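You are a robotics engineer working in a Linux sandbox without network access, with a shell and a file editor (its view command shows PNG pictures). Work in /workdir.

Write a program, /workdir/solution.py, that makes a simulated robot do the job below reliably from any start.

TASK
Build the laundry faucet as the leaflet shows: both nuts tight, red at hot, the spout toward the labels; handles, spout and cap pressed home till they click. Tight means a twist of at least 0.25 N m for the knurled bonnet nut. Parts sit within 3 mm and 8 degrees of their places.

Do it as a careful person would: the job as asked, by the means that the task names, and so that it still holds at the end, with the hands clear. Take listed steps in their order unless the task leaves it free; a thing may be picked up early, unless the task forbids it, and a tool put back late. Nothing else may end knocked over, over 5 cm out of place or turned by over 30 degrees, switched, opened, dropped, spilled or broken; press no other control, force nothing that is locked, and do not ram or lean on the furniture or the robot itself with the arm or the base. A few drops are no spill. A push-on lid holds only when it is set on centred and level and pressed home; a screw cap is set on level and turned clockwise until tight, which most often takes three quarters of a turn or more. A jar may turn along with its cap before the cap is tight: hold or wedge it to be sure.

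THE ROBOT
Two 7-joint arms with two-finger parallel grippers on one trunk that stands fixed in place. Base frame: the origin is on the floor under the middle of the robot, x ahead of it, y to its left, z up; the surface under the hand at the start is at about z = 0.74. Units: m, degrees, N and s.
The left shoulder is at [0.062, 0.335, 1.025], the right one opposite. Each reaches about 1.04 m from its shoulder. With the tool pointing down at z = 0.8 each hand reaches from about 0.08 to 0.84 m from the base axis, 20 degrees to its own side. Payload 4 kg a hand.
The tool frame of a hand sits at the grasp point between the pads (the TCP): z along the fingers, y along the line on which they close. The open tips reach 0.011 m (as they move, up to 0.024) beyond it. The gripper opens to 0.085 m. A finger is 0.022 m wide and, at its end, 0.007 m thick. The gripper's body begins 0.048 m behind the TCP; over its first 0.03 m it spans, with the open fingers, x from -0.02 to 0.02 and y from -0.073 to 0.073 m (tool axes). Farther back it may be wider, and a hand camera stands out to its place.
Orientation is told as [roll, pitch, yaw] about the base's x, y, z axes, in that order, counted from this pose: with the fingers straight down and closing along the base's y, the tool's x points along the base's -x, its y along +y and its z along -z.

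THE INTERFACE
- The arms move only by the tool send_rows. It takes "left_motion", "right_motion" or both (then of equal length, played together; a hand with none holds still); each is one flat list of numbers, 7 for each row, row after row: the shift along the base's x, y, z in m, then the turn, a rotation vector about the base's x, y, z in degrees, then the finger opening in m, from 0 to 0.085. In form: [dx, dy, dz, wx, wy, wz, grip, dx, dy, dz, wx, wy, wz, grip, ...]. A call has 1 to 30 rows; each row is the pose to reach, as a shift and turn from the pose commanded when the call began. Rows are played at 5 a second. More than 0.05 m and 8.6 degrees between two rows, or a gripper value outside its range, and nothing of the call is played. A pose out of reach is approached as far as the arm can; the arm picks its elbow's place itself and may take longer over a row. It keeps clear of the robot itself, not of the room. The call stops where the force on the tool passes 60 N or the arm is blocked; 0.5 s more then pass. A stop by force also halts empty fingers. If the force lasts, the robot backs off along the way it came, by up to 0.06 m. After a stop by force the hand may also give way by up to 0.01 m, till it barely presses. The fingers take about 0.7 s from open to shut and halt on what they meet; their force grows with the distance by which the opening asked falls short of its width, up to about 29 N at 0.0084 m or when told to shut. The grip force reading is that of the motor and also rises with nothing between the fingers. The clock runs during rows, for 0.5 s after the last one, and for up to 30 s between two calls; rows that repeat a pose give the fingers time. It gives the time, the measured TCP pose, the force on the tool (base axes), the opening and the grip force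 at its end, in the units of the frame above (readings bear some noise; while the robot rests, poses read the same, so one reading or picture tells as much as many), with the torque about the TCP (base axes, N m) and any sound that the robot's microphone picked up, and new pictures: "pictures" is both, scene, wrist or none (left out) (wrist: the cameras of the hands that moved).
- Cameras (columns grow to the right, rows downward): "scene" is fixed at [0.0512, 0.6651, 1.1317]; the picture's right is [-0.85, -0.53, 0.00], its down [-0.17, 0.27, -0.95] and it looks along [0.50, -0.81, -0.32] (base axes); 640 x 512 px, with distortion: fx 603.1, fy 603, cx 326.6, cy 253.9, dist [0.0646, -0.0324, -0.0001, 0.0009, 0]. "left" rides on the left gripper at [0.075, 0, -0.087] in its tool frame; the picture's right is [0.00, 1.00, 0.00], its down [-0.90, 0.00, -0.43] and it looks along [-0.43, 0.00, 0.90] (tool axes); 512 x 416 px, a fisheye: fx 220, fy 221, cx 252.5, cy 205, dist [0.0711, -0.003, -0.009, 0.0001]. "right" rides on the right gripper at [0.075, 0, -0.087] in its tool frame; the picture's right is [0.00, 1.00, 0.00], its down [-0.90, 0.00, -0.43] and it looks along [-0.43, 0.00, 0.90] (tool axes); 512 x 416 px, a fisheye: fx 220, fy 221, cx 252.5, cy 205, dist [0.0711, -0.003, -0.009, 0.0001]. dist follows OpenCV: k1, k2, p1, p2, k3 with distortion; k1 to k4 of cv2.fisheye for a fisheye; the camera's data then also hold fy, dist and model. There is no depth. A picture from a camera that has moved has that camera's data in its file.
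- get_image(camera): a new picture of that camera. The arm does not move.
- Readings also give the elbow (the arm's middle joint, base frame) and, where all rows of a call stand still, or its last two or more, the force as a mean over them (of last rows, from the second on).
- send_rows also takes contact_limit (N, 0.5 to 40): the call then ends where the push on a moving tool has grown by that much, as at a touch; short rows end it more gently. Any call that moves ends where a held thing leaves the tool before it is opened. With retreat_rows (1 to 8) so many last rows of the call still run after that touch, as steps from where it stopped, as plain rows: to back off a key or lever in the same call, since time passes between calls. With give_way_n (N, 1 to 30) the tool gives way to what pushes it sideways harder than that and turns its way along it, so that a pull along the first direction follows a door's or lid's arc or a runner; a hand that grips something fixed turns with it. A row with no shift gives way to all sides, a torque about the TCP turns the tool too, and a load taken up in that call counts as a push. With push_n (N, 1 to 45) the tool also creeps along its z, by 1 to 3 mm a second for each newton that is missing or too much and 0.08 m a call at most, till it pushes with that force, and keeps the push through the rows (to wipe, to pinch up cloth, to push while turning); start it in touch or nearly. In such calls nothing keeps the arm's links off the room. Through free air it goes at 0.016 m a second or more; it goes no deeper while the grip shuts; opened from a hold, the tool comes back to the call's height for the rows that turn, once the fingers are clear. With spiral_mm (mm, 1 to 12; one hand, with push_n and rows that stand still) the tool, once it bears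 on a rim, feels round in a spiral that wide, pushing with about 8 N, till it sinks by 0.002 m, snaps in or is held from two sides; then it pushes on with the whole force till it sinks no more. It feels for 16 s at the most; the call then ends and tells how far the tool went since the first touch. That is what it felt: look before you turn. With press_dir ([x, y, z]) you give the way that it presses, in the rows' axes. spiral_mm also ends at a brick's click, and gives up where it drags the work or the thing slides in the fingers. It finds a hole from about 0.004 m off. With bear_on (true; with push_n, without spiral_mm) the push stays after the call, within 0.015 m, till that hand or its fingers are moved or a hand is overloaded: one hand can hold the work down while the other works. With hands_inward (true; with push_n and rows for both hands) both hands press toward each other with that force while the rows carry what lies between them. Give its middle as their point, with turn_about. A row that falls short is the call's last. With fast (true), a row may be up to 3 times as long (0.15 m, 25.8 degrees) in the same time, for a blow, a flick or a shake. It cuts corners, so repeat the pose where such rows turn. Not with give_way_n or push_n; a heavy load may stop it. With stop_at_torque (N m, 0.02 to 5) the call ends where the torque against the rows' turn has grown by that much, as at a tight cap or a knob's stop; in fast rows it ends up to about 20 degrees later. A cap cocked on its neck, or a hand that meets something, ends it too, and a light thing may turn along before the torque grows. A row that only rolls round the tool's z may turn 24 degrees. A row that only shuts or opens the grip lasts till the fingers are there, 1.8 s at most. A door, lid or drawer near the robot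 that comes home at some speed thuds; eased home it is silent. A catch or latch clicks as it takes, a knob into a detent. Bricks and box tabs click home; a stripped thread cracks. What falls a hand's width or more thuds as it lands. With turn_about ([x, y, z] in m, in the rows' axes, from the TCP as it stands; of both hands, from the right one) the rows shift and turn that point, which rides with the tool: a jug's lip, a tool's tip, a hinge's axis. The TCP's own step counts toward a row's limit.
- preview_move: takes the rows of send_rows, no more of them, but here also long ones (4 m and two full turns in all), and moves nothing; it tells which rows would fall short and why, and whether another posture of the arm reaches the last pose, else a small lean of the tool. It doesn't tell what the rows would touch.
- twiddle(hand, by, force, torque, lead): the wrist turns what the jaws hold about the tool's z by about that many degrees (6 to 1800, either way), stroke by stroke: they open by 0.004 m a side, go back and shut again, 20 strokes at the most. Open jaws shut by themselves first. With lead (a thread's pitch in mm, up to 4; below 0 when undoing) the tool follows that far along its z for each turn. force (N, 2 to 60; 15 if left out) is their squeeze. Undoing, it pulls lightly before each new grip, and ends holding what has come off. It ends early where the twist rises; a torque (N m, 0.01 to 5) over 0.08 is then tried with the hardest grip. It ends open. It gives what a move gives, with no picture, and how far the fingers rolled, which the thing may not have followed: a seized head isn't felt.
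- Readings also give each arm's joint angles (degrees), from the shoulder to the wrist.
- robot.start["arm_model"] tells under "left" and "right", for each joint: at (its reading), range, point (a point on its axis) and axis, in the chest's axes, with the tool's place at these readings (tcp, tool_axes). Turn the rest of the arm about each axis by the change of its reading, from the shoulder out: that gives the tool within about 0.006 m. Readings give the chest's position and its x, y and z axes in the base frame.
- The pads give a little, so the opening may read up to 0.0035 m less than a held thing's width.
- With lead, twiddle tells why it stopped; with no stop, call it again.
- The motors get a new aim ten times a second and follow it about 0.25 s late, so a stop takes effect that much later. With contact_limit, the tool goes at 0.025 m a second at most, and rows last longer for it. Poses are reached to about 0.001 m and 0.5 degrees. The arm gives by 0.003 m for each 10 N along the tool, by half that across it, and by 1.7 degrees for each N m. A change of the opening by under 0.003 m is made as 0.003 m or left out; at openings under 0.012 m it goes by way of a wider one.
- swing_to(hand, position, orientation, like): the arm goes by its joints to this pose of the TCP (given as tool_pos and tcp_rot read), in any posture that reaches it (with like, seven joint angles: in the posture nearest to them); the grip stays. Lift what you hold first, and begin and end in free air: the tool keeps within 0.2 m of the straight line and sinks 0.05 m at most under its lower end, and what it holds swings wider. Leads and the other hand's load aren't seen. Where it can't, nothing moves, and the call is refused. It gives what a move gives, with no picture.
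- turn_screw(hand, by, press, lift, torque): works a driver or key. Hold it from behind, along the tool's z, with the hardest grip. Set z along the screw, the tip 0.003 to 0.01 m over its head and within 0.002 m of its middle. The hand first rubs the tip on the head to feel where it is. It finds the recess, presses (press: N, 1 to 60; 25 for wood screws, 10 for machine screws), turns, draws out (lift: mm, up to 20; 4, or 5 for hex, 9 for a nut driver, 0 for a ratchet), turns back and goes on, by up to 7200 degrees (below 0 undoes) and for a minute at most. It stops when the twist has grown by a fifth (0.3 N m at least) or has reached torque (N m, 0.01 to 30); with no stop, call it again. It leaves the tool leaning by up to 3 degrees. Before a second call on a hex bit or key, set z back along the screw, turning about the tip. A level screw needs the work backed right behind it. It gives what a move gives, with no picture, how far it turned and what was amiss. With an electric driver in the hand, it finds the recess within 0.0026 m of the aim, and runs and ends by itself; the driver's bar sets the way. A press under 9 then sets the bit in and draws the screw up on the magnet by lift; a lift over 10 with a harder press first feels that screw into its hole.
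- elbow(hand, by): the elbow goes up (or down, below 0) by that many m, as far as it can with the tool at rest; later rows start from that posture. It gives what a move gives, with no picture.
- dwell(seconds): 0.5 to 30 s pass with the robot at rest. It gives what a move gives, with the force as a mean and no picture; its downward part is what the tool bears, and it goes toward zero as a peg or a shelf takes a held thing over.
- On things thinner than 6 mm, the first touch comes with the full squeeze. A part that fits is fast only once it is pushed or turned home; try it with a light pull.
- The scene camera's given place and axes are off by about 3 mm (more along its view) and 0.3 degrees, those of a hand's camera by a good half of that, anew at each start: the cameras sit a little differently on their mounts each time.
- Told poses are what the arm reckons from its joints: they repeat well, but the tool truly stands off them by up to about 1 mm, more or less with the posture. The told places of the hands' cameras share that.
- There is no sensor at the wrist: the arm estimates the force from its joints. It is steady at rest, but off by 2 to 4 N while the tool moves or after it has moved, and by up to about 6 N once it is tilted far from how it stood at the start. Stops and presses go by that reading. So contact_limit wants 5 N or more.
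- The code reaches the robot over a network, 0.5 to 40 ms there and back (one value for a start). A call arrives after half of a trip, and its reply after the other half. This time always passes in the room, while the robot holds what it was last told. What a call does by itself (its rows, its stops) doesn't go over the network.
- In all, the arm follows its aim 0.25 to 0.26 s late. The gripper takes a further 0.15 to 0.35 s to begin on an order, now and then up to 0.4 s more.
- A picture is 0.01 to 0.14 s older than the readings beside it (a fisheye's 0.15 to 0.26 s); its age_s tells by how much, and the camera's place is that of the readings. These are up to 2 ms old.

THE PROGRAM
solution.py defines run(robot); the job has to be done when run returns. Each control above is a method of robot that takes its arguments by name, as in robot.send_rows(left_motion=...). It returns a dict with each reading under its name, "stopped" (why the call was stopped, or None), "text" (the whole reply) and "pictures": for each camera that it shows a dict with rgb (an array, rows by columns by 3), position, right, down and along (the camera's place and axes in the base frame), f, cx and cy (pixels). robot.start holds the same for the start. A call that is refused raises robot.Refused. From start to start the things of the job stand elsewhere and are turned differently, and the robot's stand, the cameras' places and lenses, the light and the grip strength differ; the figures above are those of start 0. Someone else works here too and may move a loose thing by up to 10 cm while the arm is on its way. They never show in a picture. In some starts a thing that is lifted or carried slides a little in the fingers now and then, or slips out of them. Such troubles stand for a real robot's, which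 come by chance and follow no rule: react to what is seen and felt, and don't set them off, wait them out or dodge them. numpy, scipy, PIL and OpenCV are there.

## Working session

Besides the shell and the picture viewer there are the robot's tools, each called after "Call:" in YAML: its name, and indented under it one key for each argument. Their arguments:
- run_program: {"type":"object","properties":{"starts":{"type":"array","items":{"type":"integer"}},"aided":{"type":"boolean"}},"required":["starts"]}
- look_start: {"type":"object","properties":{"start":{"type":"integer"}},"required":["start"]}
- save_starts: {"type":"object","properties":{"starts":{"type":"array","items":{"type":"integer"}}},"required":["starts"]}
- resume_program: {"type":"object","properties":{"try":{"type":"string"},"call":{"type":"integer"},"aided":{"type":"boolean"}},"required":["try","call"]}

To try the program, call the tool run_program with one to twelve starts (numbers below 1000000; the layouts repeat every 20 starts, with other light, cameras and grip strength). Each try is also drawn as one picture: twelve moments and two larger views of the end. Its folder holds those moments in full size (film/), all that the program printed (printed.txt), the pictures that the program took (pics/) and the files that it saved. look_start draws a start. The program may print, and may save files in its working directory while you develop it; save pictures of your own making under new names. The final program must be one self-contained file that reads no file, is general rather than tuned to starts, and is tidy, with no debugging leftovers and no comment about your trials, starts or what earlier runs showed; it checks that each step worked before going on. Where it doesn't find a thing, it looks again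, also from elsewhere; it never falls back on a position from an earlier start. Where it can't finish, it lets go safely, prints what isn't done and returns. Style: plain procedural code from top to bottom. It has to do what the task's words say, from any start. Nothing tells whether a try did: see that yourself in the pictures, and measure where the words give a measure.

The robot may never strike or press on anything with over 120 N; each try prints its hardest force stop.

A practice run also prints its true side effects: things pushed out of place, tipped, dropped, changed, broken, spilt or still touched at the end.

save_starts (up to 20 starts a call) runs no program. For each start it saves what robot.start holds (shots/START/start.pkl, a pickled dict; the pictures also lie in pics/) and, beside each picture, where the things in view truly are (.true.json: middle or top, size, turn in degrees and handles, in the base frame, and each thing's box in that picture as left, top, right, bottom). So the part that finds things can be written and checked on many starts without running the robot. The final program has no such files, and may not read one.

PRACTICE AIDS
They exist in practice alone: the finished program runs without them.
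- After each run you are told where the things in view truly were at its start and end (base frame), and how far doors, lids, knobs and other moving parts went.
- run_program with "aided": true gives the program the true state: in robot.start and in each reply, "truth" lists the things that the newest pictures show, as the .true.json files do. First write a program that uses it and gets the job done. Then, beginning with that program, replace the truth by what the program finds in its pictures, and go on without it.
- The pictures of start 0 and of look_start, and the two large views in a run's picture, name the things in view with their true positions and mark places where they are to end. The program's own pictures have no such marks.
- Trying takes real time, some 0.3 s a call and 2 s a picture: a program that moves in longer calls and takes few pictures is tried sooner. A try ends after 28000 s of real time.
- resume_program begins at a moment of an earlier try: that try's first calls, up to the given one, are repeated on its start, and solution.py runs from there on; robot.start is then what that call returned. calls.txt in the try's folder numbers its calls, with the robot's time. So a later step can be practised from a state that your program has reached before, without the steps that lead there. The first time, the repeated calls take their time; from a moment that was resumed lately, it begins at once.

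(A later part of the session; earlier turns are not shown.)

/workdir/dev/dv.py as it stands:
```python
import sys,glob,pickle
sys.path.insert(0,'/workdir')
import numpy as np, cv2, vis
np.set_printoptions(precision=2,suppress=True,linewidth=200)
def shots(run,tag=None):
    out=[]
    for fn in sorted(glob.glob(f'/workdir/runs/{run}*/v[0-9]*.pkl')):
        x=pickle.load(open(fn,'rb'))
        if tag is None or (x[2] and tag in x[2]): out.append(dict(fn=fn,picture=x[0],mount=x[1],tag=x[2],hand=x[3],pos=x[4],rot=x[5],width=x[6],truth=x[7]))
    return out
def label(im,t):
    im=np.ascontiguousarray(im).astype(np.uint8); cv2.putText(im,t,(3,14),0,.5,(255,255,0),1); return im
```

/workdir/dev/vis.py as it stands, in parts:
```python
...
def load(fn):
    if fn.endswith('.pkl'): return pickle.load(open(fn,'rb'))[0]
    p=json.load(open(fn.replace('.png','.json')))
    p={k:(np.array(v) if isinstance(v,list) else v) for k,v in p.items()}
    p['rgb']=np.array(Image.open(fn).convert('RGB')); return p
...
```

```bash
cd /workdir && cat dev/p4.py
```

```text
# ---------------------------------------------------------------- finding things

def look_down(hand, point, z, yaw, grip=None):
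    """Takes a picture with the camera straight over the point; None if the hand was stopped on its way."""
    return look(hand) if travel(hand, camera_over(point, z, yaw), yaw, grip, rest=2) else None


def locate_body(hand):
    """Looks for the faucet's body from one place over the table after another."""
    world["tag"] = "locate"  #dbg
    side = SIDE[hand]
    known = [] if world["body"] is None else [world["body"]]
    for x, y, *_ in known + [(0.5, 0.0), (0.5, -0.12 * side), (0.38, 0.05), (0.62, -0.05), (0.5, 0.2 * side)]:
        view = look_down(hand, (x, y - 0.04 * side), 1.0, 90.0 * side)
        body = view and find_body(view)
        if body is not None:
            world["body"] = body
            return True
    return False


def calibrate(hand):
    """Measures how the hand's camera sits on its mount, by looking at the labels from four sides."""
    for attempt in range(3):
        if (attempt or world["body"] is None) and not locate_body(hand):
            continue
        world["tag"] = "calibrate"  #dbg
        pictures, point = [], body_point(world["body"], 0, -0.02, 0)
        for yaw, z in ((90, 0.93), (30, 0.85), (120, 0.85), (210, 0.85)):
            yaw *= SIDE[hand]
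            move(hand, camera_over(point, z, yaw), yaw, 0.085, rest=2)
            pictures.append(look(hand)["picture"])
        body = find_body(make_view(pictures[0], np.zeros(6), world[hand]["gains"]))
        if body is not None:
            mount, body, good = fit_mount(pictures, world[hand]["gains"], body)
            if good:
                world[hand]["mount"], world["body"] = mount, body
                return True
    return False


def note_parts(hand, view):
    """Brings the list of loose parts up to date with what the view shows."""
    found = spot_parts(view, hand)
    world["loose"] = found + [old for old in world["loose"] if gap(old["foot"], view["origin"]) > 0.05 and
                              all(gap(old["foot"], new["foot"]) > 0.02 for new in found)]
    note("  parts", [(i["name"], np.round(i["foot"], 3).tolist(), round(float(i["score"]), 2)) for i in found])  #dbg


def look_close(name, foot, yaw):
    """Looks at a supposed part from straight above; gives its exact place, or None if it isn't there."""
    world["tag"] = name + " close"  #dbg
    hand, z = PARTS[name]["hand"], 0.86
    while overlap(camera_over(foot, z - 0.008, yaw), yaw, open_width(name)) > 0:
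        z += 0.01
    view = look_down(hand, foot, z, yaw, open_width(name))
    if view is None:
        return None
    note_parts(hand, view)
    foot = measure_part(view, name, foot, 0.009)
    if foot is None:
        return None
    item = {"name": name, "foot": foot, "tube": 0.0}
    if name == "spout":
        hub = foot + PARTS[name]["level"] * UP
        rough, clarity = tube_direction(view, hub, np.arange(0, 360, 2))
        item["tube"] = tube_direction(view, hub, rough + np.arange(-3, 3, 0.25))[0]
        note("  tube", item["tube"], clarity)  #dbg
        if clarity < 0.15:
            return None
    return item


def find_part(name, near):
    """Finds a part of this kind: where one was seen last, or else from one place over the table after another."""
    hand = PARTS[name]["hand"]
    side, body = SIDE[hand], at(world["body"], 0)
    spots = [np.clip(body + [x, y * side, 0], [0.3, -0.42, 0], [0.72, 0.42, 0]) for x, y in
             ((0, 0.3), (0, 0.08), (0.1, 0.4), (-0.1, 0.36), (-0.14, 0.15), (0.12, 0.2), (-0.1, -0.05), (0, -0.14))]
    for yaw in (90.0 * side, 170.0 * side):
        tried = []
        for spot in [near] + spots:
            if spot is not None:
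                world["tag"] = name + " survey"  #dbg
                view = look_down(hand, spot, 0.99, yaw)
                if view is not None:
                    note_parts(hand, view)
            for _ in range(4):
                left = [item for item in world["loose"] if item["name"] == name
                        and all(gap(item["foot"], foot) > 0.012 for foot in tried)]
                if not left:
                    break
                best = max(left, key=lambda item: item["score"] - (0 if near is None else 3 * gap(item["foot"], near)))
                tried.append(best["foot"])
                item = look_close(name, best["foot"], yaw)
                if item is not None:
                    return item
    return None


# ---------------------------------------------------------------- picking up

def open_width(name):
    return 2 * max(PARTS[name]["radii"]) + 0.02


def grasp_yaw(item, position, attempt):
    """A yaw at which the fingers have room; they take the spout's hub in line with its tube."""
    name = item["name"]
    hand = PARTS[name]["hand"]
    middle = 165.0 * SIDE[hand]
    if name == "spout":
        swing = world["body"][2] - 90 - item["tube"]
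        return min((middle + wrap(item["tube"] + angle - middle) for angle in (90, -90)),
                   key=lambda yaw: max(abs(yaw - middle), abs(wrap(yaw + swing - middle))))
    liked = (90, 90, 180, 135, 225)[attempt % 5]
    return SIDE[hand] * min(range(45, 271, 15), key=lambda yaw: abs(yaw - liked) * 2e-5 +
                            overlap(position, yaw * SIDE[hand], open_width(name), item["foot"]))


def held_foot(hand):
    """Where the foot of the held part is, if it hasn't slid in the fingers."""
    return reading(hand, "tool_pos") + world[hand]["axes"] @ world[hand]["held"]["offset"]


def still_held(hand, by_sight=False):
    """Whether the part is between the fingers; their opening tells, but the soft seat has to be seen."""
    name = world[hand]["held"]["name"]
    if name == "seat" and by_sight:
        ahead = np.array([[-0.0075, 0.0075], [-0.019, 0.021]])[..., None] * world[hand]["axes"][:, 0]
        ring, beyond = colours(look(hand), held_foot(hand) + 0.006 * UP + ahead).mean(axis=2)
        note("  seat in hand", ring, beyond)  #dbg
        return ring.min() < 0.6 * beyond.max()
    return abs(reading(hand, "width") - PARTS[name]["width"]) < 0.003


def pick_up(item, attempt, sure):
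    """Grips the part and lifts it; says whether it is in the hand."""
    name, foot = item["name"], item["foot"]
    part, opening = PARTS[name], open_width(name)
    hand, drop = part["hand"], part["tips"] + tip_length(part["width"])
    grasp = foot + drop * UP
    yaw = grasp_yaw(item, grasp, attempt)
    if not travel(hand, foot + (part["height"] + 0.008 + tip_length(opening)) * UP, yaw, opening, rest=1):
        return False
    world["tag"] = name + " hover"  #dbg
    if not sure:
        centre, _, share = fit_ring(look(hand), foot + part["level"] * UP, part["radii"][0], 0.005, part["radii"][1:])
        note("  hover", name, np.round((centre - foot)[:2] * 1e3, 1), round(_ * 1e3, 2), round(share, 2))  #dbg
        if share < 0.3 or gap(centre, foot) > 0.003:
            return False
    settle(hand, grasp)
    if lower(hand, grasp[2], force=8, step=0.004):
        return False
    set_grip(hand, 0.0185 if name == "seat" else 0.0)
    offset = tool_axes(yaw).T @ (foot - reading(hand, "tool_pos")) * [1, 0, 1]
    world[hand].update(drop=drop, held={"name": name, "offset": offset, "tube": item["tube"] - yaw,
                                        "from": grasp, "yaw": yaw})
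    world["tag"] = name + " lifted"; name != "seat" and DEV and look(hand)  #dbg
    if not still_held(hand):
        let_go(hand, opening)
        return False
    if not (rise(hand, cruise_height(hand)) and still_held(hand, by_sight=True)):
        put_back(hand)
        return False
    world["loose"] = [other for other in world["loose"] if gap(other["foot"], foot) > 0.02]
    return True


def put_back(hand):
    """Sets the held part down where it was taken from."""
    held = world[hand]["held"]
    world["tag"] = "put back"  #dbg
    if still_held(hand) and travel(hand, held["from"] + 0.035 * UP, held["yaw"], rest=2) and still_held(hand, True):
        lower(hand, held["from"][2] - 0.006)
        unload(hand)
    let_go(hand, open_width(held["name"]))


# ---------------------------------------------------------------- fitting

def working_yaw(hand):
    """A yaw with the fingers across the body, and a held spout pointing toward the labels."""
    held = world[hand]["held"]
    if held and held["name"] == "spout":
        return 165.0 * SIDE[hand] + wrap(world["body"][2] - 90 - held["tube"] - 165.0 * SIDE[hand])
    return handy_yaw(hand, world["body"][2], 180)


def look_at_place(hand, place, higher=0.0):
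    """Looks down on one of the body's places, and finds the body anew if it has been moved."""
    for _ in range(3):
        point = body_point(world["body"], PLACES[place], 0, 0)
        view = look_down(hand, point, cruise_height(hand) + higher, working_yaw(hand))
        if view is None:
            break
        body, share = fit_body(view, world["body"])
        note("  body", np.round(body, 4), round(share, 2))  #dbg
        if share > 0.25 and gap(body, world["body"]) < 0.006:
            world["body"] = body
            return view
        locate_body(hand)
    return None


def hover_over(name, place):
    """Brings the held part just over its place; says whether it got there."""
    hand, (radius, z), before = PARTS[name]["hand"], PARTS[name]["mark"], None
    for _ in range(3):
        world["tag"] = name + " aim"  #dbg
        view = look_at_place(hand, place)
        if view is None or not still_held(hand):
            return False
        target = body_point(world["body"], PLACES[place], 0, z)
        centre, found, share = fit_ring(view, target, radius, 0.002)
        note("  mark", np.round((centre - target)[:2] * 1e3, 2), round((found - radius) * 1e3, 2), round(share, 2))  #dbg
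        if share > 0.6 and abs(found - radius) < 0.0006 and gap(centre, target) < 0.002:
            target = centre
        yaw = working_yaw(hand)
        hover = at(target, world["tops"][place] + 0.02) - tool_axes(yaw) @ world[hand]["held"]["offset"]
        if not travel(hand, hover, yaw, rest=1):
            return False
        world["tag"] = name + " above"  #dbg
        share = fit_body(look(hand), world["body"], (0.0015,))[1]
        note("  above", round(share, 2), np.round(target, 4))  #dbg
        if share > 0.12 or before is not None and gap(before, target) < 0.002:
            settle(hand, hover)
            return still_held(hand)
        before = target
    return False


def insert(name):
    """Lowers the held part into its place, feeling for the hole if it stops early; says whether it is in."""
    part = PARTS[name]
    hand = part["hand"]
    touched = lower(hand, part["rest"] - 0.007 + world[hand]["drop"], step=0.0025)
    unload(hand)
    note("  FOOT", name, round(held_foot(hand)[2], 4), touched)  #dbg
    if held_foot(hand)[2] > (part["rest"] + part["mouth"]) / 2 and still_held(hand) and not world["clicked"]:
        move(hand, world[hand]["position"], rest=3, free=False, push_n=8, spiral_mm=3)
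        note("  FOOT after spiral", name, round(held_foot(hand)[2], 4))  #dbg
    down = part["rest"] - 0.005 < held_foot(hand)[2] < part["mouth"] - 0.0015
    return still_held(hand) and (down or world["clicked"] and name in CLICKING)


def tighten(hand):
    """Screws the nut down till it takes the torque; says whether it did."""
    for _ in range(5):
        reply = world["robot"].twiddle(hand=hand, by=1080, force=15, torque=0.4, lead=1.5)
        world[hand].update(yaw=SIDE[hand] * (165.0 - reply[hand + "_joint angles"][6]), grip=reply[hand + "_width"])
        take_reply(hand, reply, False)
        log(hand, world[hand]["position"], "twiddle")  #dbg
        if "rose to the torque" in reply["text"]:
            return True
    return False


def press_from_above(name, place):
    """Presses a part home with the shut finger tips, till it clicks or is felt to be down."""
    part = PARTS[name]
    hand, top = part["hand"], part["home"] + part["height"] + tip_length(0)
    for force in (30, 38, 40):
        world["tag"] = name + " press"  #dbg
        if look_at_place(hand, place) is None:
            continue
        travel(hand, body_point(world["body"], PLACES[place], 0, top + 0.012), working_yaw(hand), 0.0)
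        if lower(hand, top - 0.005):
            note("  TOP", name, round((reading(hand, "tool_pos")[2] - top) * 1e3, 1))  #dbg
            press(hand, force)
            note("  TOP", name, round((reading(hand, "tool_pos")[2] - top) * 1e3, 1))  #dbg
            if world["clicked"] or force == 40 and reading(hand, "tool_pos")[2] < top + 0.0012:
                return True
    return False


def point_spout(hand):
    """Checks that the spout points toward the labels, and swings it there by its hub if it doesn't."""
    part = PARTS["spout"]
    for _ in range(4):
        world["tag"] = "spout direction"  #dbg
        view = look_at_place(hand, "middle")
        if view is None:
            continue
        hub, wanted = body_point(world["body"], 0, 0, part["home"] + part["level"]), world["body"][2] - 90
        error = tube_direction(view, hub, wanted + np.arange(-40, 40.1, 0.5))[0] - wanted
        note("  direction", error)  #dbg
        if abs(error) < 3:
            return True
        yaw = working_yaw(hand)
        travel(hand, hub + 0.032 * UP, yaw + error, open_width("spout"))
        if not lower(hand, part["home"] + part["tips"] + 0.001 + tip_length(part["width"]), force=8, step=0.004):
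            set_grip(hand, 0.0)
            move(hand, world[hand]["position"], yaw, free=False, rest=2)
        let_go(hand, open_width("spout"))
    return False


def seen_in_place(name, place):
    """Whether the part shows at its place from above."""
    part = PARTS[name]
    world["tag"] = name + " check"  #dbg
    for higher in (0.0, 0.03):
        view = look_at_place(part["hand"], place, higher)
        if view is None:
            continue
        wanted = body_point(world["body"], PLACES[place], 0, part["home"] + part["level"])
        centre, radius, share = fit_ring(view, wanted, part["radii"][0], 0.002, part["radii"][1:])
        if name == "seat":
            brass = band_colour(view, at(centre, VALVE_TOP), 0.0118, 0.0132)
            looks_right = band_colour(view, centre, 0.0055, 0.008).mean() < 0.29 * brass.mean()
            note("  seat dark", round(band_colour(view, centre, 0.0055, 0.008).mean() / brass.mean(), 2))  #dbg
        else:
            looks_right = name in ("nut", "collar", "handle") or colours_fit(view, name, centre)
        note("  check", name, np.round((centre - wanted)[:2] * 1e3, 1), round((radius - part["radii"][0]) * 1e3, 2), round(share, 2), looks_right)  #dbg
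        if looks_right and share > 0.45 and gap(centre, wanted) < 0.0025 and abs(radius - part["radii"][0]) < 0.002:
            return True
    return False


def fit_part(name, place):
    """Does one step of the leaflet; says whether it is done."""
    part = PARTS[name]
    hand, last, world["near"] = part["hand"], None, None
    for attempt in range(7):
        note("STEP", name, place, attempt)  #dbg
        item = find_part(name, world["near"])
        if item is None:
            return False
        sure = last is not None and gap(last, item["foot"]) < 0.003
        last = world["near"] = item["foot"]
        if not pick_up(item, attempt, sure):
            continue
        world["clicked"] = False
        if not (hover_over(name, place) and insert(name)):
            put_back(hand)
            continue
        if part["force"] and not (name in CLICKING and world["clicked"]):
            press(hand, part["force"])
        if name == "spout" and not world["clicked"]:
            press(hand, 38)
        tight = name != "nut" or tighten(hand)
        below, world["tops"][place] = world["tops"][place], max(world["tops"][place], part["home"] + part["height"])
        let_go(hand, open_width(name))
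        if not seen_in_place(name, place):
            world["tops"][place], world["near"] = below, body_point(world["body"], PLACES[place], 0, 0)
            continue
        if name in CLICKING and not world["clicked"] and not press_from_above(name, place):
            return False
        return tight and (name != "spout" or point_spout(hand))
    return False


def build():
    """Works through the leaflet, one hand at a time, and stops at a step that can't be done."""
    for hand in SIDE:
        go_home(hand)
    if not calibrate("right"):
        return
    go_home("right")
    if not calibrate("left"):
        return
    busy = "left"
    for name, place in STEPS:
        if PARTS[name]["hand"] != busy:
            go_home(busy)
            busy = PARTS[name]["hand"]
        if not fit_part(name, place):
            return
        world["done"].append((name, place))


def run(robot):
    world.update(robot=robot, reply=robot.start, body=None, loose=[], done=[], clicked=False, near=None,
                 tops={"hot": VALVE_TOP, "middle": CENTRE_TOP, "cold": VALVE_TOP})
    for hand in SIDE:
        axes = measured_axes(hand)
        world[hand] = {"position": reading(hand, "tool_pos"), "axes": axes, "yaw": bearing(axes[:, 1]) - 90,
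                       "lean": 0.0, "grip": 0.085, "samples": 0, "free": True, "mount": np.zeros(6),
                       "gains": None, "drop": tip_length(0), "held": None}
    try:
        build()
    except robot.Refused as refusal:
        print("The robot refused a move:", refusal)
    for hand in SIDE:
        if world[hand]["held"]:
            put_back(hand)
        if reading(hand, "tool_pos")[2] < 1.02:
            go_home(hand)
    missing = [f"{name} ({place})" for name, place in STEPS if (name, place) not in world["done"]]
    print("Not done: " + ", ".join(missing) if missing else "The faucet is built.")
DEV = True  #dbg
```

```bash
cd /workdir && ls shots | tr '\n' ' '; ls; cat dev/hdr.py; python3 - <<'E'
import pickle, numpy as np, json, glob
np.set_printoptions(suppress=True, precision=4, linewidth=200)
s=pickle.load(open('shots/0/start.pkl','rb'))
for h in ('left','right'):
    m=s['arm_model'][h]
    print(h)
    for k,v in m.items(): print(' ',k,np.array(v).tolist() if not isinstance(v,dict) else v)
print(glob.glob('shots/0/**/*',recursive=True))
E
```

```text
0 1 10 11 12 13 14 15 16 17 18 19 2 3 4 5 6 7 8 9 dev
pics
runs
shots
solution.py
start0
tab.py
tab.txt
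import sys,time; sys.path.insert(0,'/workdir/dev')
from dv import *
def note(*a): 
    if globals().get('V'): print(*a)
exec(open('/workdir/dev/p1.py').read()); exec(open('/workdir/dev/p2.py').read())
TN={'rubber valve seat':'seat','valve cartridge':'cartridge','knurled bonnet nut':'nut','faucet handle':'handle','red index plug':'red plug','blue index plug':'blue plug','breaker float':'float','breaker cap':'cap','spout collar':'collar','swing spout':'spout'}
exec(open('/workdir/dev/p3.py').read().split('import pickle')[0])
def shots(run,tag=None):
    out=[]
    for fn in sorted(glob.glob(f'/workdir/runs/{run}*/v[0-9]*.pkl')):
        x=pickle.load(open(fn,'rb'))
        if tag is None or (x[2] and tag in x[2]): out.append(dict(fn=fn,picture=x[0],mount=x[1],tag=x[2],hand=x[3],pos=x[4],rot=x[5],width=x[6],truth=x[7],**(x[8] if len(x)>8 else {})))
    return out
NT={v:k for k,v in TN.items()}
def view_of(s):
    g=s.get('gains')
    if g is None: g=np.ones(3)
    return make_view(s['picture'],s['mount'],g)
left
  at [17.47, 23.65, -23.06, 77.73, 9.13, 80.47, 139.74]
  range [[-175.0, 175.0], [-126.0, 126.0], [-175.0, 175.0], [2.0, 145.0], [-175.0, 175.0], [-117.0, 117.0], [-175.0, 175.0]]
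  point [[0.06, 0.33, -0.1284], [0.0616, 0.3351, 0.0], [0.144, 0.3159, 0.1927], [0.2206, 0.2856, 0.3864], [0.3734, 0.1478, 0.3528], [0.4529, 0.0801, 0.3353], [0.4527, 0.0799, 0.1678]]
  axis [[0.0, 0.0, -1.0], [0.3001, 0.9539, 0.0], [0.3826, -0.1204, 0.916], [0.6185, 0.7699, -0.1571], [0.752, -0.6379, -0.1659], [0.6468, 0.7626, -0.0007], [-0.0007, -0.0003, -1.0]]
  slides [False, False, False, False, False, False, False]
  tcp [0.4526, 0.0798, 0.0258]
  tool_axes [[-1.0, 0.0008, 0.0007], [0.0008, 1.0, -0.0003], [-0.0007, -0.0003, -1.0]]
right
  at [-40.05, 25.29, -86.75, 86.21, 25.31, 91.9, 134.57]
  range [[-175.0, 175.0], [-126.0, 126.0], [-175.0, 175.0], [2.0, 145.0], [-175.0, 175.0], [-117.0, 117.0], [-175.0, 175.0]]
  point [[0.06, -0.33, -0.1284], [0.0565, -0.3341, 0.0], [0.1212, -0.3968, 0.1902], [0.1858, -0.4507, 0.3832], [0.328, -0.2984, 0.3933], [0.4022, -0.2229, 0.3971], [0.4024, -0.2226, 0.2296]]
  axis [[0.0, 0.0, 1.0], [0.6434, 0.7655, 0.0], [-0.327, 0.2748, -0.9042], [-0.6545, 0.6243, 0.4265], [-0.7018, -0.7115, -0.0357], [-0.7119, 0.7023, -0.0008], [-0.0023, -0.0012, 1.0]]
  slides [False, False, False, False, False, False, False]
  tcp [0.4028, -0.2224, 0.0876]
  tool_axes [[-1.0, 0.0006, -0.0023], [0.0006, 1.0, 0.0012], [0.0023, 0.0012, -1.0]]
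['shots/0/start.pkl', 'shots/0/pics', 'shots/0/pics/000_scene.png', 'shots/0/pics/000_left.json', 'shots/0/pics/000_left.png', 'shots/0/pics/000_scene.json', 'shots/0/pics/000_scene.true.json', 'shots/0/pics/000_right.true.json', 'shots/0/pics/000_right.png', 'shots/0/pics/000_left.true.json', 'shots/0/pics/000_right.json']
```

```bash
cd /workdir && python3 - <<'E'
import pickle, numpy as np, json, glob
from scipy.spatial.transform import Rotation as R
from scipy.optimize import minimize
np.set_printoptions(suppress=True, precision=4, linewidth=200)
s=pickle.load(open('shots/0/start.pkl','rb'))
def fk(m,q):
    T=np.eye(4)
    for a,p,ax,qq in zip(m['at'],m['point'],m['axis'],q):
        r=R.from_rotvec(np.array(ax)/np.linalg.norm(ax)*np.radians(qq-a)).as_matrix()
        M=np.eye(4);M[:3,:3]=r;M[:3,3]=np.array(p)-r@np.array(p)
        T=T@M
    return T[:3,:3]@np.array(m['tcp'])+T[:3,3]+[0,0,1.0249], T[:3,:3]@np.array(m['tool_axes']).T
m=s['arm_model']['right']
for z in (.78,.8,.85,.88,.9,.93,.96,.99,1.03):
    d=np.array([np.cos(.6),np.sin(.6),0])
    best=None
    for q0 in ([35,50,0,30,0,100,0],[35,-50,0,30,0,100,0],[-35,50,0,30,0,100,0],[-35,50,-90,30,0,100,0]):
        r=minimize(lambda q:-(fk(m,q)[0]-[.06,-.33,0])@d,q0,bounds=m['range'],constraints=[dict(type='eq',fun=lambda q:np.r_[(fk(m,q)[0][2]-z)*100,fk(m,q)[1][:2,2]*10])],method='SLSQP',options=dict(ftol=1e-10,maxiter=500))
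        if r.success and fk(m,r.x)[1][2,2]<0 and (best is None or r.fun<best.fun): best=r
    print(z,-best.fun,best.x)
for i in range(20):
    t={}
    for f in glob.glob(f'shots/{i}/pics/*.true.json'):
        j=json.load(open(f))
        for o in (j if isinstance(j,list) else j.get('things',j)):
            t.setdefault(o['name'],o)
    if i==0: print(t.keys()); 
    b=[o for n,o in t.items() if 'body' in n]
    if i==0: print(b)
E
```

```text
0.78 0.73212556417427 [34.2928 84.0908  1.3347  2.     -1.3347 93.9182  0.016 ]
0.8 0.7300852221691193 [34.2923 82.5241  1.3172  2.     -1.316  95.4848  0.0156]
0.85 0.7225418717418791 [34.2906 78.5831  1.2731  2.     -1.269  99.4259  0.0157]
0.88 0.7163049251724497 [ 34.2895  76.1952   1.2463   2.      -1.2405 101.8137   0.0154]
0.9 0.711414315154193 [ 34.2887  74.5908   1.2285   2.      -1.2216 103.4181   0.0151]
0.93 0.7029488546168638 [ 34.2872  72.1616   1.2012   2.      -1.1927 105.8473   0.0149]
0.96 0.6930832165604861 [ 34.2853  69.7005   1.174    2.      -1.1638 108.3083   0.015 ]
0.99 0.68175663270529 [ 34.2835  67.2016   1.1466   2.      -1.1348 110.8073   0.0145]
1.03 0.6642514261103218 [ 34.2805  63.7987   1.1095   2.      -1.0956 114.2101   0.0149]
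dict_keys(['faucet body', 'rubber valve seat', 'valve cartridge', 'red index plug', 'blue index plug', 'spout collar', 'breaker float', 'knurled bonnet nut', 'faucet handle', 'swing spout', 'breaker cap', 'teal valve tray'])
[{'name': 'faucet body', 'centre': [0.465, -0.07, 0.776], 'size': [0.2, 0.12, 0.072], 'yaw': 20.0, 'tilt': 0, 'foot_top_z': [0.74, 0.812], 'box': [276, 273, 419, 346]}]
```

```bash
cd /workdir && cat tab.txt | cut -c1-220 | head -60; ls runs | tail -30
```

```text
--- 0 [0.4526, 0.0799, 1.0505] [0.0, 0.0, 0.0] [0.4026, -0.2224, 1.1123] [0.1, -0.1, 0.0] [0.0, 0.0, 1.0249] [0.0512 0.6651 1.1317] [17.5, 23.6, -23.1, 77.7, 9.1, 80.5, 139.7] [-40.0, 25.3, -86.7, 86.2, 25.3, 91.9, 134.6
    blue index plug [0.358, -0.4, 0.752] [0.019, 0.019, 0.016] -83.0 0 [0.744, 0.76] 
    breaker cap [0.419, -0.357, 0.76] [0.031, 0.031, 0.032] -83.0 0 [0.744, 0.775] 
    breaker float [0.486, -0.334, 0.755] [0.014, 0.014, 0.023] -83.0 0 [0.744, 0.767] 
    faucet body [0.465, -0.07, 0.776] [0.2, 0.12, 0.072] 20.0 0 [0.74, 0.812] 
    faucet handle [0.554, 0.142, 0.758] [0.038, 0.038, 0.029] -93.0 0 [0.744, 0.773] 
    faucet handle [0.559, 0.227, 0.758] [0.038, 0.038, 0.029] -93.0 0 [0.744, 0.773] 
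    knurled bonnet nut [0.479, 0.147, 0.752] [0.038, 0.038, 0.017] -93.0 0 [0.744, 0.761] 
    knurled bonnet nut [0.484, 0.232, 0.752] [0.038, 0.038, 0.017] -93.0 0 [0.744, 0.761] 
    red index plug [0.351, -0.34, 0.752] [0.019, 0.019, 0.016] -83.0 0 [0.744, 0.76] 
    rubber valve seat [0.346, 0.155, 0.748] [0.02, 0.02, 0.009] -93.0 0 [0.744, 0.753] 
    rubber valve seat [0.351, 0.24, 0.748] [0.02, 0.02, 0.009] -93.0 0 [0.744, 0.753] 
    spout collar [0.556, -0.326, 0.753] [0.035, 0.035, 0.018] -83.0 0 [0.744, 0.761] 
    swing spout [0.499, -0.464, 0.786] [0.031, 0.155, 0.084] -83.0 0 [0.744, 0.828] [[0.561, -0.456, 0.794]]
    teal valve tray [0.454, 0.198, 0.746] [0.25, 0.31, 0.012] -93.0 0 [0.74, 0.752] 
    valve cartridge [0.411, 0.151, 0.764] [0.02, 0.02, 0.04] -93.0 0 [0.744, 0.784] 
    valve cartridge [0.416, 0.236, 0.764] [0.02, 0.02, 0.04] -93.0 0 [0.744, 0.784] 
--- 1 [0.4502, 0.0924, 1.0964] [0.0, 0.0, 0.0] [0.4604, -0.3753, 1.0406] [-0.1, 0.0, 0.1] [0.0001, -0.0001, 1.0246] [0.0498 0.6695 1.1057] [17.3, 21.4, -21.6, 72.2, 7.8, 87.8, 142.1] [41.9, 22.5, 69.3, 93.2, -21.3, 79.2,
    blue index plug [0.347, -0.37, 0.752] [0.019, 0.019, 0.016] -101.0 0 [0.744, 0.76] 
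    breaker cap [0.417, -0.347, 0.76] [0.031, 0.031, 0.032] -101.0 0 [0.744, 0.775] 
    breaker float [0.489, -0.346, 0.755] [0.014, 0.014, 0.023] -101.0 0 [0.744, 0.767] 
    faucet body [0.424, -0.089, 0.776] [0.2, 0.12, 0.072] 1.0 0 [0.74, 0.812] 
    faucet handle [0.563, 0.13, 0.758] [0.038, 0.038, 0.029] -91.0 0 [0.744, 0.773] 
    faucet handle [0.565, 0.215, 0.758] [0.038, 0.038, 0.029] -91.0 0 [0.744, 0.773] 
    knurled bonnet nut [0.488, 0.131, 0.752] [0.038, 0.038, 0.017] -91.0 0 [0.744, 0.761] 
    knurled bonnet nut [0.49, 0.216, 0.752] [0.038, 0.038, 0.017] -91.0 0 [0.744, 0.761] 
    red index plug [0.358, -0.311, 0.752] [0.019, 0.019, 0.016] -101.0 0 [0.744, 0.76] 
    rubber valve seat [0.355, 0.134, 0.748] [0.02, 0.02, 0.009] -91.0 0 [0.744, 0.753] 
    rubber valve seat [0.357, 0.219, 0.748] [0.02, 0.02, 0.009] -91.0 0 [0.744, 0.753] 
    spout collar [0.558, -0.359, 0.753] [0.035, 0.035, 0.018] -101.0 0 [0.744, 0.761] 
    swing spout [0.463, -0.473, 0.786] [0.031, 0.155, 0.084] -101.0 0 [0.744, 0.828] [[0.523, -0.485, 0.794]]
    teal spout tray [0.448, -0.399, 0.757] [0.25, 0.31, 0.034] -101.0 0 [0.74, 0.774] 
    valve cartridge [0.42, 0.133, 0.764] [0.02, 0.02, 0.04] -91.0 0 [0.744, 0.784] 
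    valve cartridge [0.422, 0.218, 0.764] [0.02, 0.02, 0.04] -91.0 0 [0.744, 0.784] 
--- 2 [0.4226, 0.1818, 1.1126] [0.0, 0.0, 0.1] [0.4224, -0.1818, 1.0887] [0.1, -0.1, 0.0] [0.0001, -0.0001, 1.0249] [0.1044 0.7519 1.0742] [-0.1, 12.6, -28.7, 81.6, 6.0, 87.3, 151.7] [-13.2, 15.9, -47.0, 85.3, 11.6, 83.7
    blue index plug [0.457, -0.239, 0.752] [0.019, 0.019, 0.016] -95.0 0 [0.744, 0.76] 
    breaker cap [0.524, -0.209, 0.76] [0.031, 0.031, 0.032] -95.0 0 [0.744, 0.775] 
    breaker float [0.595, -0.2, 0.755] [0.014, 0.014, 0.023] -95.0 0 [0.744, 0.767] 
    faucet body [0.593, 0.005, 0.776] [0.2, 0.12, 0.072] 88.0 0 [0.74, 0.812] 
    faucet handle [0.642, 0.252, 0.758] [0.038, 0.038, 0.029] -94.0 0 [0.744, 0.773] 
    faucet handle [0.647, 0.337, 0.758] [0.038, 0.038, 0.029] -94.0 0 [0.744, 0.773] 
    knurled bonnet nut [0.567, 0.256, 0.752] [0.038, 0.038, 0.017] -94.0 0 [0.744, 0.761] 
    knurled bonnet nut [0.572, 0.341, 0.752] [0.038, 0.038, 0.017] -94.0 0 [0.744, 0.761] 
    red index plug [0.462, -0.179, 0.752] [0.019, 0.019, 0.016] -95.0 0 [0.744, 0.76] 
    rubber valve seat [0.434, 0.265, 0.748] [0.02, 0.02, 0.009] -94.0 0 [0.744, 0.753] 
    rubber valve seat [0.439, 0.35, 0.748] [0.02, 0.02, 0.009] -94.0 0 [0.744, 0.753] 
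    spout collar [0.665, -0.206, 0.753] [0.035, 0.035, 0.018] -95.0 0 [0.744, 0.761] 
    swing spout [0.583, -0.33, 0.786] [0.031, 0.155, 0.084] -95.0 0 [0.744, 0.828] [[0.644, -0.335, 0.794]]
    teal spout tray [0.561, -0.258, 0.757] [0.25, 0.31, 0.034] -95.0 0 [0.74, 0.774] 
    valve cartridge [0.499, 0.261, 0.764] [0.02, 0.02, 0.04] -94.0 0 [0.744, 0.784] 
    valve cartridge [0.504, 0.346, 0.764] [0.02, 0.02, 0.04] -94.0 0 [0.744, 0.784] 
--- 3 [0.5221, 0.1507, 1.0208] [0.0, 0.0, 0.0] [0.4498, -0.3058, 1.0661] [-0.1, 0.0, 0.0] [-0.0002, -0.0001, 1.0249] [0.1408 0.7388 1.173 ] [4.8, 29.4, -27.5, 75.4, 13.4, 78.3, 148.1] [-47.3, 34.4, -86.8, 88.5, 34.5, 89.
    blue index plug [0.44, -0.386, 0.752] [0.019, 0.019, 0.016] -83.0 0 [0.744, 0.76] 
    breaker cap [0.501, -0.343, 0.76] [0.031, 0.031, 0.032] -83.0 0 [0.744, 0.775] 
    breaker float [0.568, -0.32, 0.755] [0.014, 0.014, 0.023] -83.0 0 [0.744, 0.767] 
    faucet body [0.554, -0.082, 0.776] [0.2, 0.12, 0.072] 82.0 0 [0.74, 0.812] 
    faucet handle [0.664, 0.224, 0.758] [0.038, 0.038, 0.029] -93.0 0 [0.744, 0.773] 
    faucet handle [0.669, 0.309, 0.758] [0.038, 0.038, 0.029] -93.0 0 [0.744, 0.773] 
    knurled bonnet nut [0.59, 0.228, 0.752] [0.038, 0.038, 0.017] -93.0 0 [0.744, 0.761] 
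    knurled bonnet nut [0.594, 0.313, 0.752] [0.038, 0.038, 0.017] -93.0 0 [0.744, 0.761] 
007_start2
007_start7
008_start21
008_start23
008_start24
008_start25
008_start26
008_start28
008_start29
008_start30
008_start31
008_start33
008_start36
008_start39
009_start41
009_start42
009_start47
009_start52
010_start60
010_start63
010_start64
010_start65
010_start66
010_start68
010_start69
010_start70
010_start71
010_start73
010_start74
010_start75
```

```bash
cd /workdir && python3 - <<'E'
import numpy as np, re, ast
np.set_printoptions(suppress=True, precision=3, linewidth=200)
cur=None; L={}
for l in open('tab.txt'):
    if l.startswith('---'): cur=int(l.split()[1]); L[cur]=[]; continue
    m=re.match(r'\s+([a-z ]+) (\[.*?\]) (\[.*?\]) (\S+)',l)
    if m: L[cur].append((m[1],np.array(ast.literal_eval(m[2])),float(m[4])))
sh={'l':np.array([.06,.33]),'r':np.array([.06,-.33])}
for i,items in L.items():
    b=[x for x in items if x[0]=='faucet body'][0]
    d=np.array([np.cos(np.radians(b[2])),np.sin(np.radians(b[2]))])
    pl=[b[1][:2]+k*.0508*d for k in (-1,0,1)]
    lp=[x[1][:2] for x in items if x[0] in('faucet handle','knurled bonnet nut','rubber valve seat','valve cartridge')]
    rp=[x[1][:2] for x in items if x[0] in('blue index plug','red index plug','breaker cap','breaker float','spout collar')]
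    print(i,b[1][:2],b[2],'L',np.array([np.linalg.norm(p-sh['l']) for p in pl]),'R',np.array([np.linalg.norm(p-sh['r']) for p in pl]),'parts',round(max(np.linalg.norm(p-sh['l']) for p in lp),3),round(max(np.linalg.norm(p-sh['r']) for p in rp),3))
E
```

```text
0 [ 0.465 -0.07 ] 20.0 L [0.549 0.569 0.593] R [0.432 0.481 0.531] parts 0.529 0.496
1 [ 0.424 -0.089] 1.0 L [0.524 0.555 0.589] R [0.395 0.437 0.48 ] parts 0.541 0.499
2 [0.593 0.005] 88.0 L [0.651 0.624 0.601] R [0.602 0.63  0.659] parts 0.587 0.618
3 [ 0.554 -0.082] 82.0 L [0.671 0.643 0.618] R [0.526 0.553 0.583] parts 0.613 0.578
4 [0.387 0.077] -41.0 L [0.363 0.413 0.464] R [0.527 0.522 0.523] parts 0.452 0.454
5 [0.479 0.052] 63.0 L [0.511 0.503 0.5  ] R [0.52  0.567 0.615] parts 0.485 0.495
6 [ 0.448 -0.01 ] 128.0 L [0.566 0.516 0.466] R [0.504 0.503 0.507] parts 0.552 0.535
7 [ 0.566 -0.029] -154.0 L [0.646 0.62  0.598] R [0.639 0.589 0.538] parts 0.595 0.6
8 [0.615 0.089] -158.0 L [0.642 0.605 0.571] R [0.745 0.695 0.646] parts 0.654 0.637
9 [0.461 0.01 ] -9.0 L [0.47  0.513 0.558] R [0.494 0.526 0.56 ] parts 0.547 0.542
10 [ 0.403 -0.063] 16.0 L [0.502 0.522 0.545] R [0.388 0.435 0.482] parts 0.503 0.502
11 [ 0.561 -0.035] -17.0 L [0.572 0.62  0.668] R [0.548 0.581 0.617] parts 0.661 0.647
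12 [0.58  0.052] 177.0 L [0.636 0.59  0.544] R [0.685 0.645 0.607] parts 0.631 0.656
13 [ 0.595 -0.057] 87.0 L [0.689 0.66  0.634] R [0.577 0.601 0.628] parts 0.632 0.622
14 [ 0.521 -0.016] 104.0 L [0.617 0.576 0.538] R [0.542 0.558 0.577] parts 0.589 0.591
15 [ 0.492 -0.082] -16.0 L [0.552 0.597 0.642] R [0.464 0.498 0.535] parts 0.632 0.607
16 [ 0.623 -0.052] -97.0 L [0.659 0.68  0.705] R [0.657 0.628 0.602] parts 0.617 0.584
17 [ 0.434 -0.066] -21.0 L [0.499 0.545 0.591] R [0.432 0.458 0.488] parts 0.548 0.526
18 [ 0.553 -0.066] 69.0 L [0.65  0.632 0.619] R [0.522 0.559 0.599] parts 0.659 0.627
19 [ 0.482 -0.049] -108.0 L [0.549 0.567 0.59 ] R [0.548 0.507 0.468] parts 0.559 0.527
```

```bash
cd /workdir && for d in runs/00[789]_* runs/010_*; do echo -n "$d "; grep "^  body" $d/log.txt | sed -n '1p;$p' | tr '\n' ' '; echo; done; ls runs/010_start68 | grep -v pkl; cat dev/summ.sh; sed -n '/^--- 8 /,/^--- 9 /p' tab.txt | cut -c1-120;  sed -n '/^--- 16 /,/^--- 17 /p' tab.txt | cut -c1-120
```

```text
runs/007_start0 
runs/007_start12 
runs/007_start2 
runs/007_start7 
runs/008_start21 
runs/008_start23 
runs/008_start24 
runs/008_start25 
runs/008_start26 
runs/008_start28 
runs/008_start29 
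runs/008_start30 
runs/008_start31 
runs/008_start33 
runs/008_start36 
runs/008_start39 
runs/009_start41   body [ 0.4253 -0.0889  0.4171] 0.66   body [ 0.4239 -0.0885  0.6662] 0.86 
runs/009_start42   body [ 0.5924  0.0051 88.5754] 0.94   body [ 0.5931  0.0054 88.4693] 0.89 
runs/009_start47   body [   0.5674   -0.0283 -154.0059] 0.95   body [   0.5663   -0.0286 -154.615 ] 0.93 
runs/009_start52   body [  0.5799   0.0527 177.0981] 0.89   body [  0.579    0.0529 176.6615] 0.8 
runs/010_start60   body [ 0.4646 -0.0712 20.4595] 0.64   body [ 0.4648 -0.0695 20.0608] 0.8 
runs/010_start63   body [ 0.5535 -0.081  82.1616] 0.91   body [ 0.555  -0.0817 82.0287] 0.77 
runs/010_start64   body [  0.386    0.0771 -41.1347] 0.68   body [  0.3868   0.0757 -41.1936] 0.91 
runs/010_start65   body [ 0.4781  0.053  62.6362] 0.97   body [ 0.4791  0.0526 62.6309] 0.84 
runs/010_start66   body [  0.4479  -0.0105 127.6003] 0.89   body [  0.4484  -0.0119 127.9867] 0.93 
runs/010_start68   body [   0.6144    0.0878 -158.2715] 0.95   body [   0.6139    0.0883 -158.6418] 0.93 
runs/010_start69   body [ 0.4609  0.0101 -8.4535] 0.61   body [ 0.4618  0.0109 -8.7026] 0.61 
runs/010_start70   body [ 0.4027 -0.0622 15.7599] 0.52   body [ 0.4023 -0.0633 15.3931] 0.82 
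runs/010_start71   body [  0.5611  -0.0349 -17.3062] 0.54   body [  0.5617  -0.0351 -17.2638] 0.76 
runs/010_start73   body [ 0.5956 -0.0565 86.8463] 0.93   body [ 0.596  -0.0558 86.7569] 0.87 
runs/010_start74   body [  0.5207  -0.0154 103.6065] 0.89   body [  0.5224  -0.0154 103.3552] 0.74 
runs/010_start75   body [  0.493   -0.0827 -16.2434] 0.64   body [  0.4924  -0.0817 -16.0485] 0.76 
calls.txt
film
film.png
log.txt
pics
printed.txt
solution.py
#!/bin/bash
# unusual events of a batch
for d in /workdir/runs/$1*; do echo "== $(basename $d) $(tail -1 $d/printed.txt | cut -c1-200)"; grep -E "^STEP.* [1-9]$|spiral [a-z]|TOP|heard: [^s]|left the tool|direction|blocked|fell short|falls short|survey|locate" $d/log.txt | sed -E 's/^   t([0-9.]+) .*(heard: [a-z]+).*/  t\1 \2/; s/^   t([0-9.]+) . (\[[^]]*\]).*left the tool.*/  t\1 \2 LEFT/; s/shot [0-9]+ //' | grep -v "spout direction" | cut -c1-120 | uniq -c | sed 's/^ *1 //' | tr '\n' '|' | sed 's/  */ /g'; echo; done
--- 8 [0.5332, 0.3823, 1.01] [0.0, 0.0, 0.0] [0.4476, -0.1054, 1.0593] [0.0, 0.0, 0.0] [0.0001, 0.0001, 1.0249] [0.5474 
    blue index plug [0.477, -0.241, 0.752] [0.019, 0.019, 0.016] -88.0 0 [0.744, 0.76] 
    breaker cap [0.54, -0.204, 0.76] [0.031, 0.031, 0.032] -88.0 0 [0.744, 0.775] 
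    breaker float [0.61, -0.186, 0.755] [0.014, 0.014, 0.023] -88.0 0 [0.744, 0.767] 
    faucet body [0.615, 0.089, 0.776] [0.2, 0.12, 0.072] -158.0 0 [0.74, 0.812] 
    faucet handle [0.701, 0.349, 0.758] [0.038, 0.038, 0.029] -93.0 0 [0.744, 0.773] 
    faucet handle [0.706, 0.434, 0.758] [0.038, 0.038, 0.029] -93.0 0 [0.744, 0.773] 
    knurled bonnet nut [0.627, 0.354, 0.752] [0.038, 0.038, 0.017] -93.0 0 [0.744, 0.761] 
    knurled bonnet nut [0.631, 0.439, 0.752] [0.038, 0.038, 0.017] -93.0 0 [0.744, 0.761] 
    red index plug [0.474, -0.182, 0.752] [0.019, 0.019, 0.016] -88.0 0 [0.744, 0.76] 
    rubber valve seat [0.494, 0.361, 0.748] [0.02, 0.02, 0.009] -93.0 0 [0.744, 0.753] 
    rubber valve seat [0.498, 0.446, 0.748] [0.02, 0.02, 0.009] -93.0 0 [0.744, 0.753] 
    spout collar [0.68, -0.183, 0.753] [0.035, 0.035, 0.018] -88.0 0 [0.744, 0.761] 
    swing spout [0.613, -0.316, 0.786] [0.031, 0.155, 0.084] -88.0 0 [0.744, 0.828] [[0.675, -0.313, 0.794]]
    teal valve tray [0.601, 0.405, 0.746] [0.25, 0.31, 0.012] -93.0 0 [0.74, 0.752] 
    valve cartridge [0.559, 0.357, 0.764] [0.02, 0.02, 0.04] -93.0 0 [0.744, 0.784] 
    valve cartridge [0.563, 0.442, 0.764] [0.02, 0.02, 0.04] -93.0 0 [0.744, 0.784] 
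--- 9 [0.4976, 0.2166, 1.0219] [-0.1, 0.0, -0.1] [0.4233, -0.1796, 1.0807] [0.0, -0.1, 0.0] [-0.0, 0.0001, 1.0247] [0.24
--- 16 [0.4263, 0.1725, 1.064] [-0.1, 0.0, 0.0] [0.4013, -0.2247, 1.0969] [0.0, -0.1, 0.0] [-0.0, -0.0, 1.0247] [-0.0109
    blue index plug [0.441, -0.353, 0.752] [0.019, 0.019, 0.016] -87.0 0 [0.744, 0.76] 
    breaker cap [0.504, -0.315, 0.76] [0.031, 0.031, 0.032] -87.0 0 [0.744, 0.775] 
    breaker float [0.573, -0.296, 0.755] [0.014, 0.014, 0.023] -87.0 0 [0.744, 0.767] 
    faucet body [0.623, -0.052, 0.776] [0.2, 0.12, 0.072] -97.0 0 [0.74, 0.812] 
    faucet handle [0.665, 0.211, 0.758] [0.038, 0.038, 0.029] -95.0 0 [0.744, 0.773] 
    faucet handle [0.672, 0.296, 0.758] [0.038, 0.038, 0.029] -95.0 0 [0.744, 0.773] 
    knurled bonnet nut [0.59, 0.218, 0.752] [0.038, 0.038, 0.017] -95.0 0 [0.744, 0.761] 
    knurled bonnet nut [0.598, 0.303, 0.752] [0.038, 0.038, 0.017] -95.0 0 [0.744, 0.761] 
    red index plug [0.438, -0.293, 0.752] [0.019, 0.019, 0.016] -87.0 0 [0.744, 0.76] 
    rubber valve seat [0.457, 0.231, 0.748] [0.02, 0.02, 0.009] -95.0 0 [0.744, 0.753] 
    rubber valve seat [0.465, 0.315, 0.748] [0.02, 0.02, 0.009] -95.0 0 [0.744, 0.753] 
    spout collar [0.643, -0.293, 0.753] [0.035, 0.035, 0.018] -87.0 0 [0.744, 0.761] 
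    swing spout [0.578, -0.426, 0.786] [0.031, 0.155, 0.084] -87.0 0 [0.744, 0.828] [[0.64, -0.423, 0.794]]
    teal valve tray [0.567, 0.271, 0.746] [0.25, 0.31, 0.012] -95.0 0 [0.74, 0.752] 
    valve cartridge [0.522, 0.225, 0.764] [0.02, 0.02, 0.04] -95.0 0 [0.744, 0.784] 
    valve cartridge [0.53, 0.309, 0.764] [0.02, 0.02, 0.04] -95.0 0 [0.744, 0.784] 
--- 17 [0.4473, 0.1078, 1.1169] [0.1, 0.0, 0.1] [0.4468, -0.3095, 1.0654] [0.0, 0.0, 0.0] [0.0, -0.0, 1.0246] [0.1052 0.grep: runs/007_start0/log.txt: No such file or directory
grep: runs/007_start12/log.txt: No such file or directory
grep: runs/007_start2/log.txt: No such file or directory
grep: runs/007_start7/log.txt: No such file or directory
grep: runs/008_start21/log.txt: No such file or directory
grep: runs/008_start23/log.txt: No such file or directory
grep: runs/008_start24/log.txt: No such file or directory
grep: runs/008_start25/log.txt: No such file or directory
grep: runs/008_start26/log.txt: No such file or directory
grep: runs/008_start28/log.txt: No such file or directory
grep: runs/008_start29/log.txt: No such file or directory
grep: runs/008_start30/log.txt: No such file or directory
grep: runs/008_start31/log.txt: No such file or directory
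grep: runs/008_start33/log.txt: No such file or directory
grep: runs/008_start36/log.txt: No such file or directory
grep: runs/008_start39/log.txt: No such file or directory
```

Call:
look_start:
  start: 8

```text
clock: 0.0
left_tool_pos: [0.5332, 0.3823, 1.01]
left_tcp_rot: [0.0, 0.0, 0.0]
left_ft_force: [0.0, 0.0, 0.0]
left_moment: [0.0, 0.0, 0.0]
left_width: 0.0851
left_grasp_force: 0.1
left_joint angles: [29.3, 32.8, 60.4, 83.4, -28.6, 80.3, -148.1]
left_elbow: [0.2672, 0.2241, 1.376]
right_tool_pos: [0.4476, -0.1054, 1.0593]
right_tcp_rot: [0.0, 0.0, 0.0]
right_ft_force: [0.0, 0.0, 0.0]
right_moment: [0.0, 0.0, 0.0]
right_width: 0.0851
right_grasp_force: 0.1
right_joint angles: [10.5, 21.8, -29.1, 79.8, 10.5, 81.0, 140.5]
right_elbow: [0.212, -0.3081, 1.4171]
chest position: [0.0001, 0.0001, 1.0249]
chest axes: [[1.0, 0.0, 0.0], [0.0, 1.0, 0.0], [0.0, 0.0, 1.0]]
pictures: runs/011_start8/pics/000_scene.png, runs/011_start8/pics/000_right.png, runs/011_start8/pics/000_left.png
```

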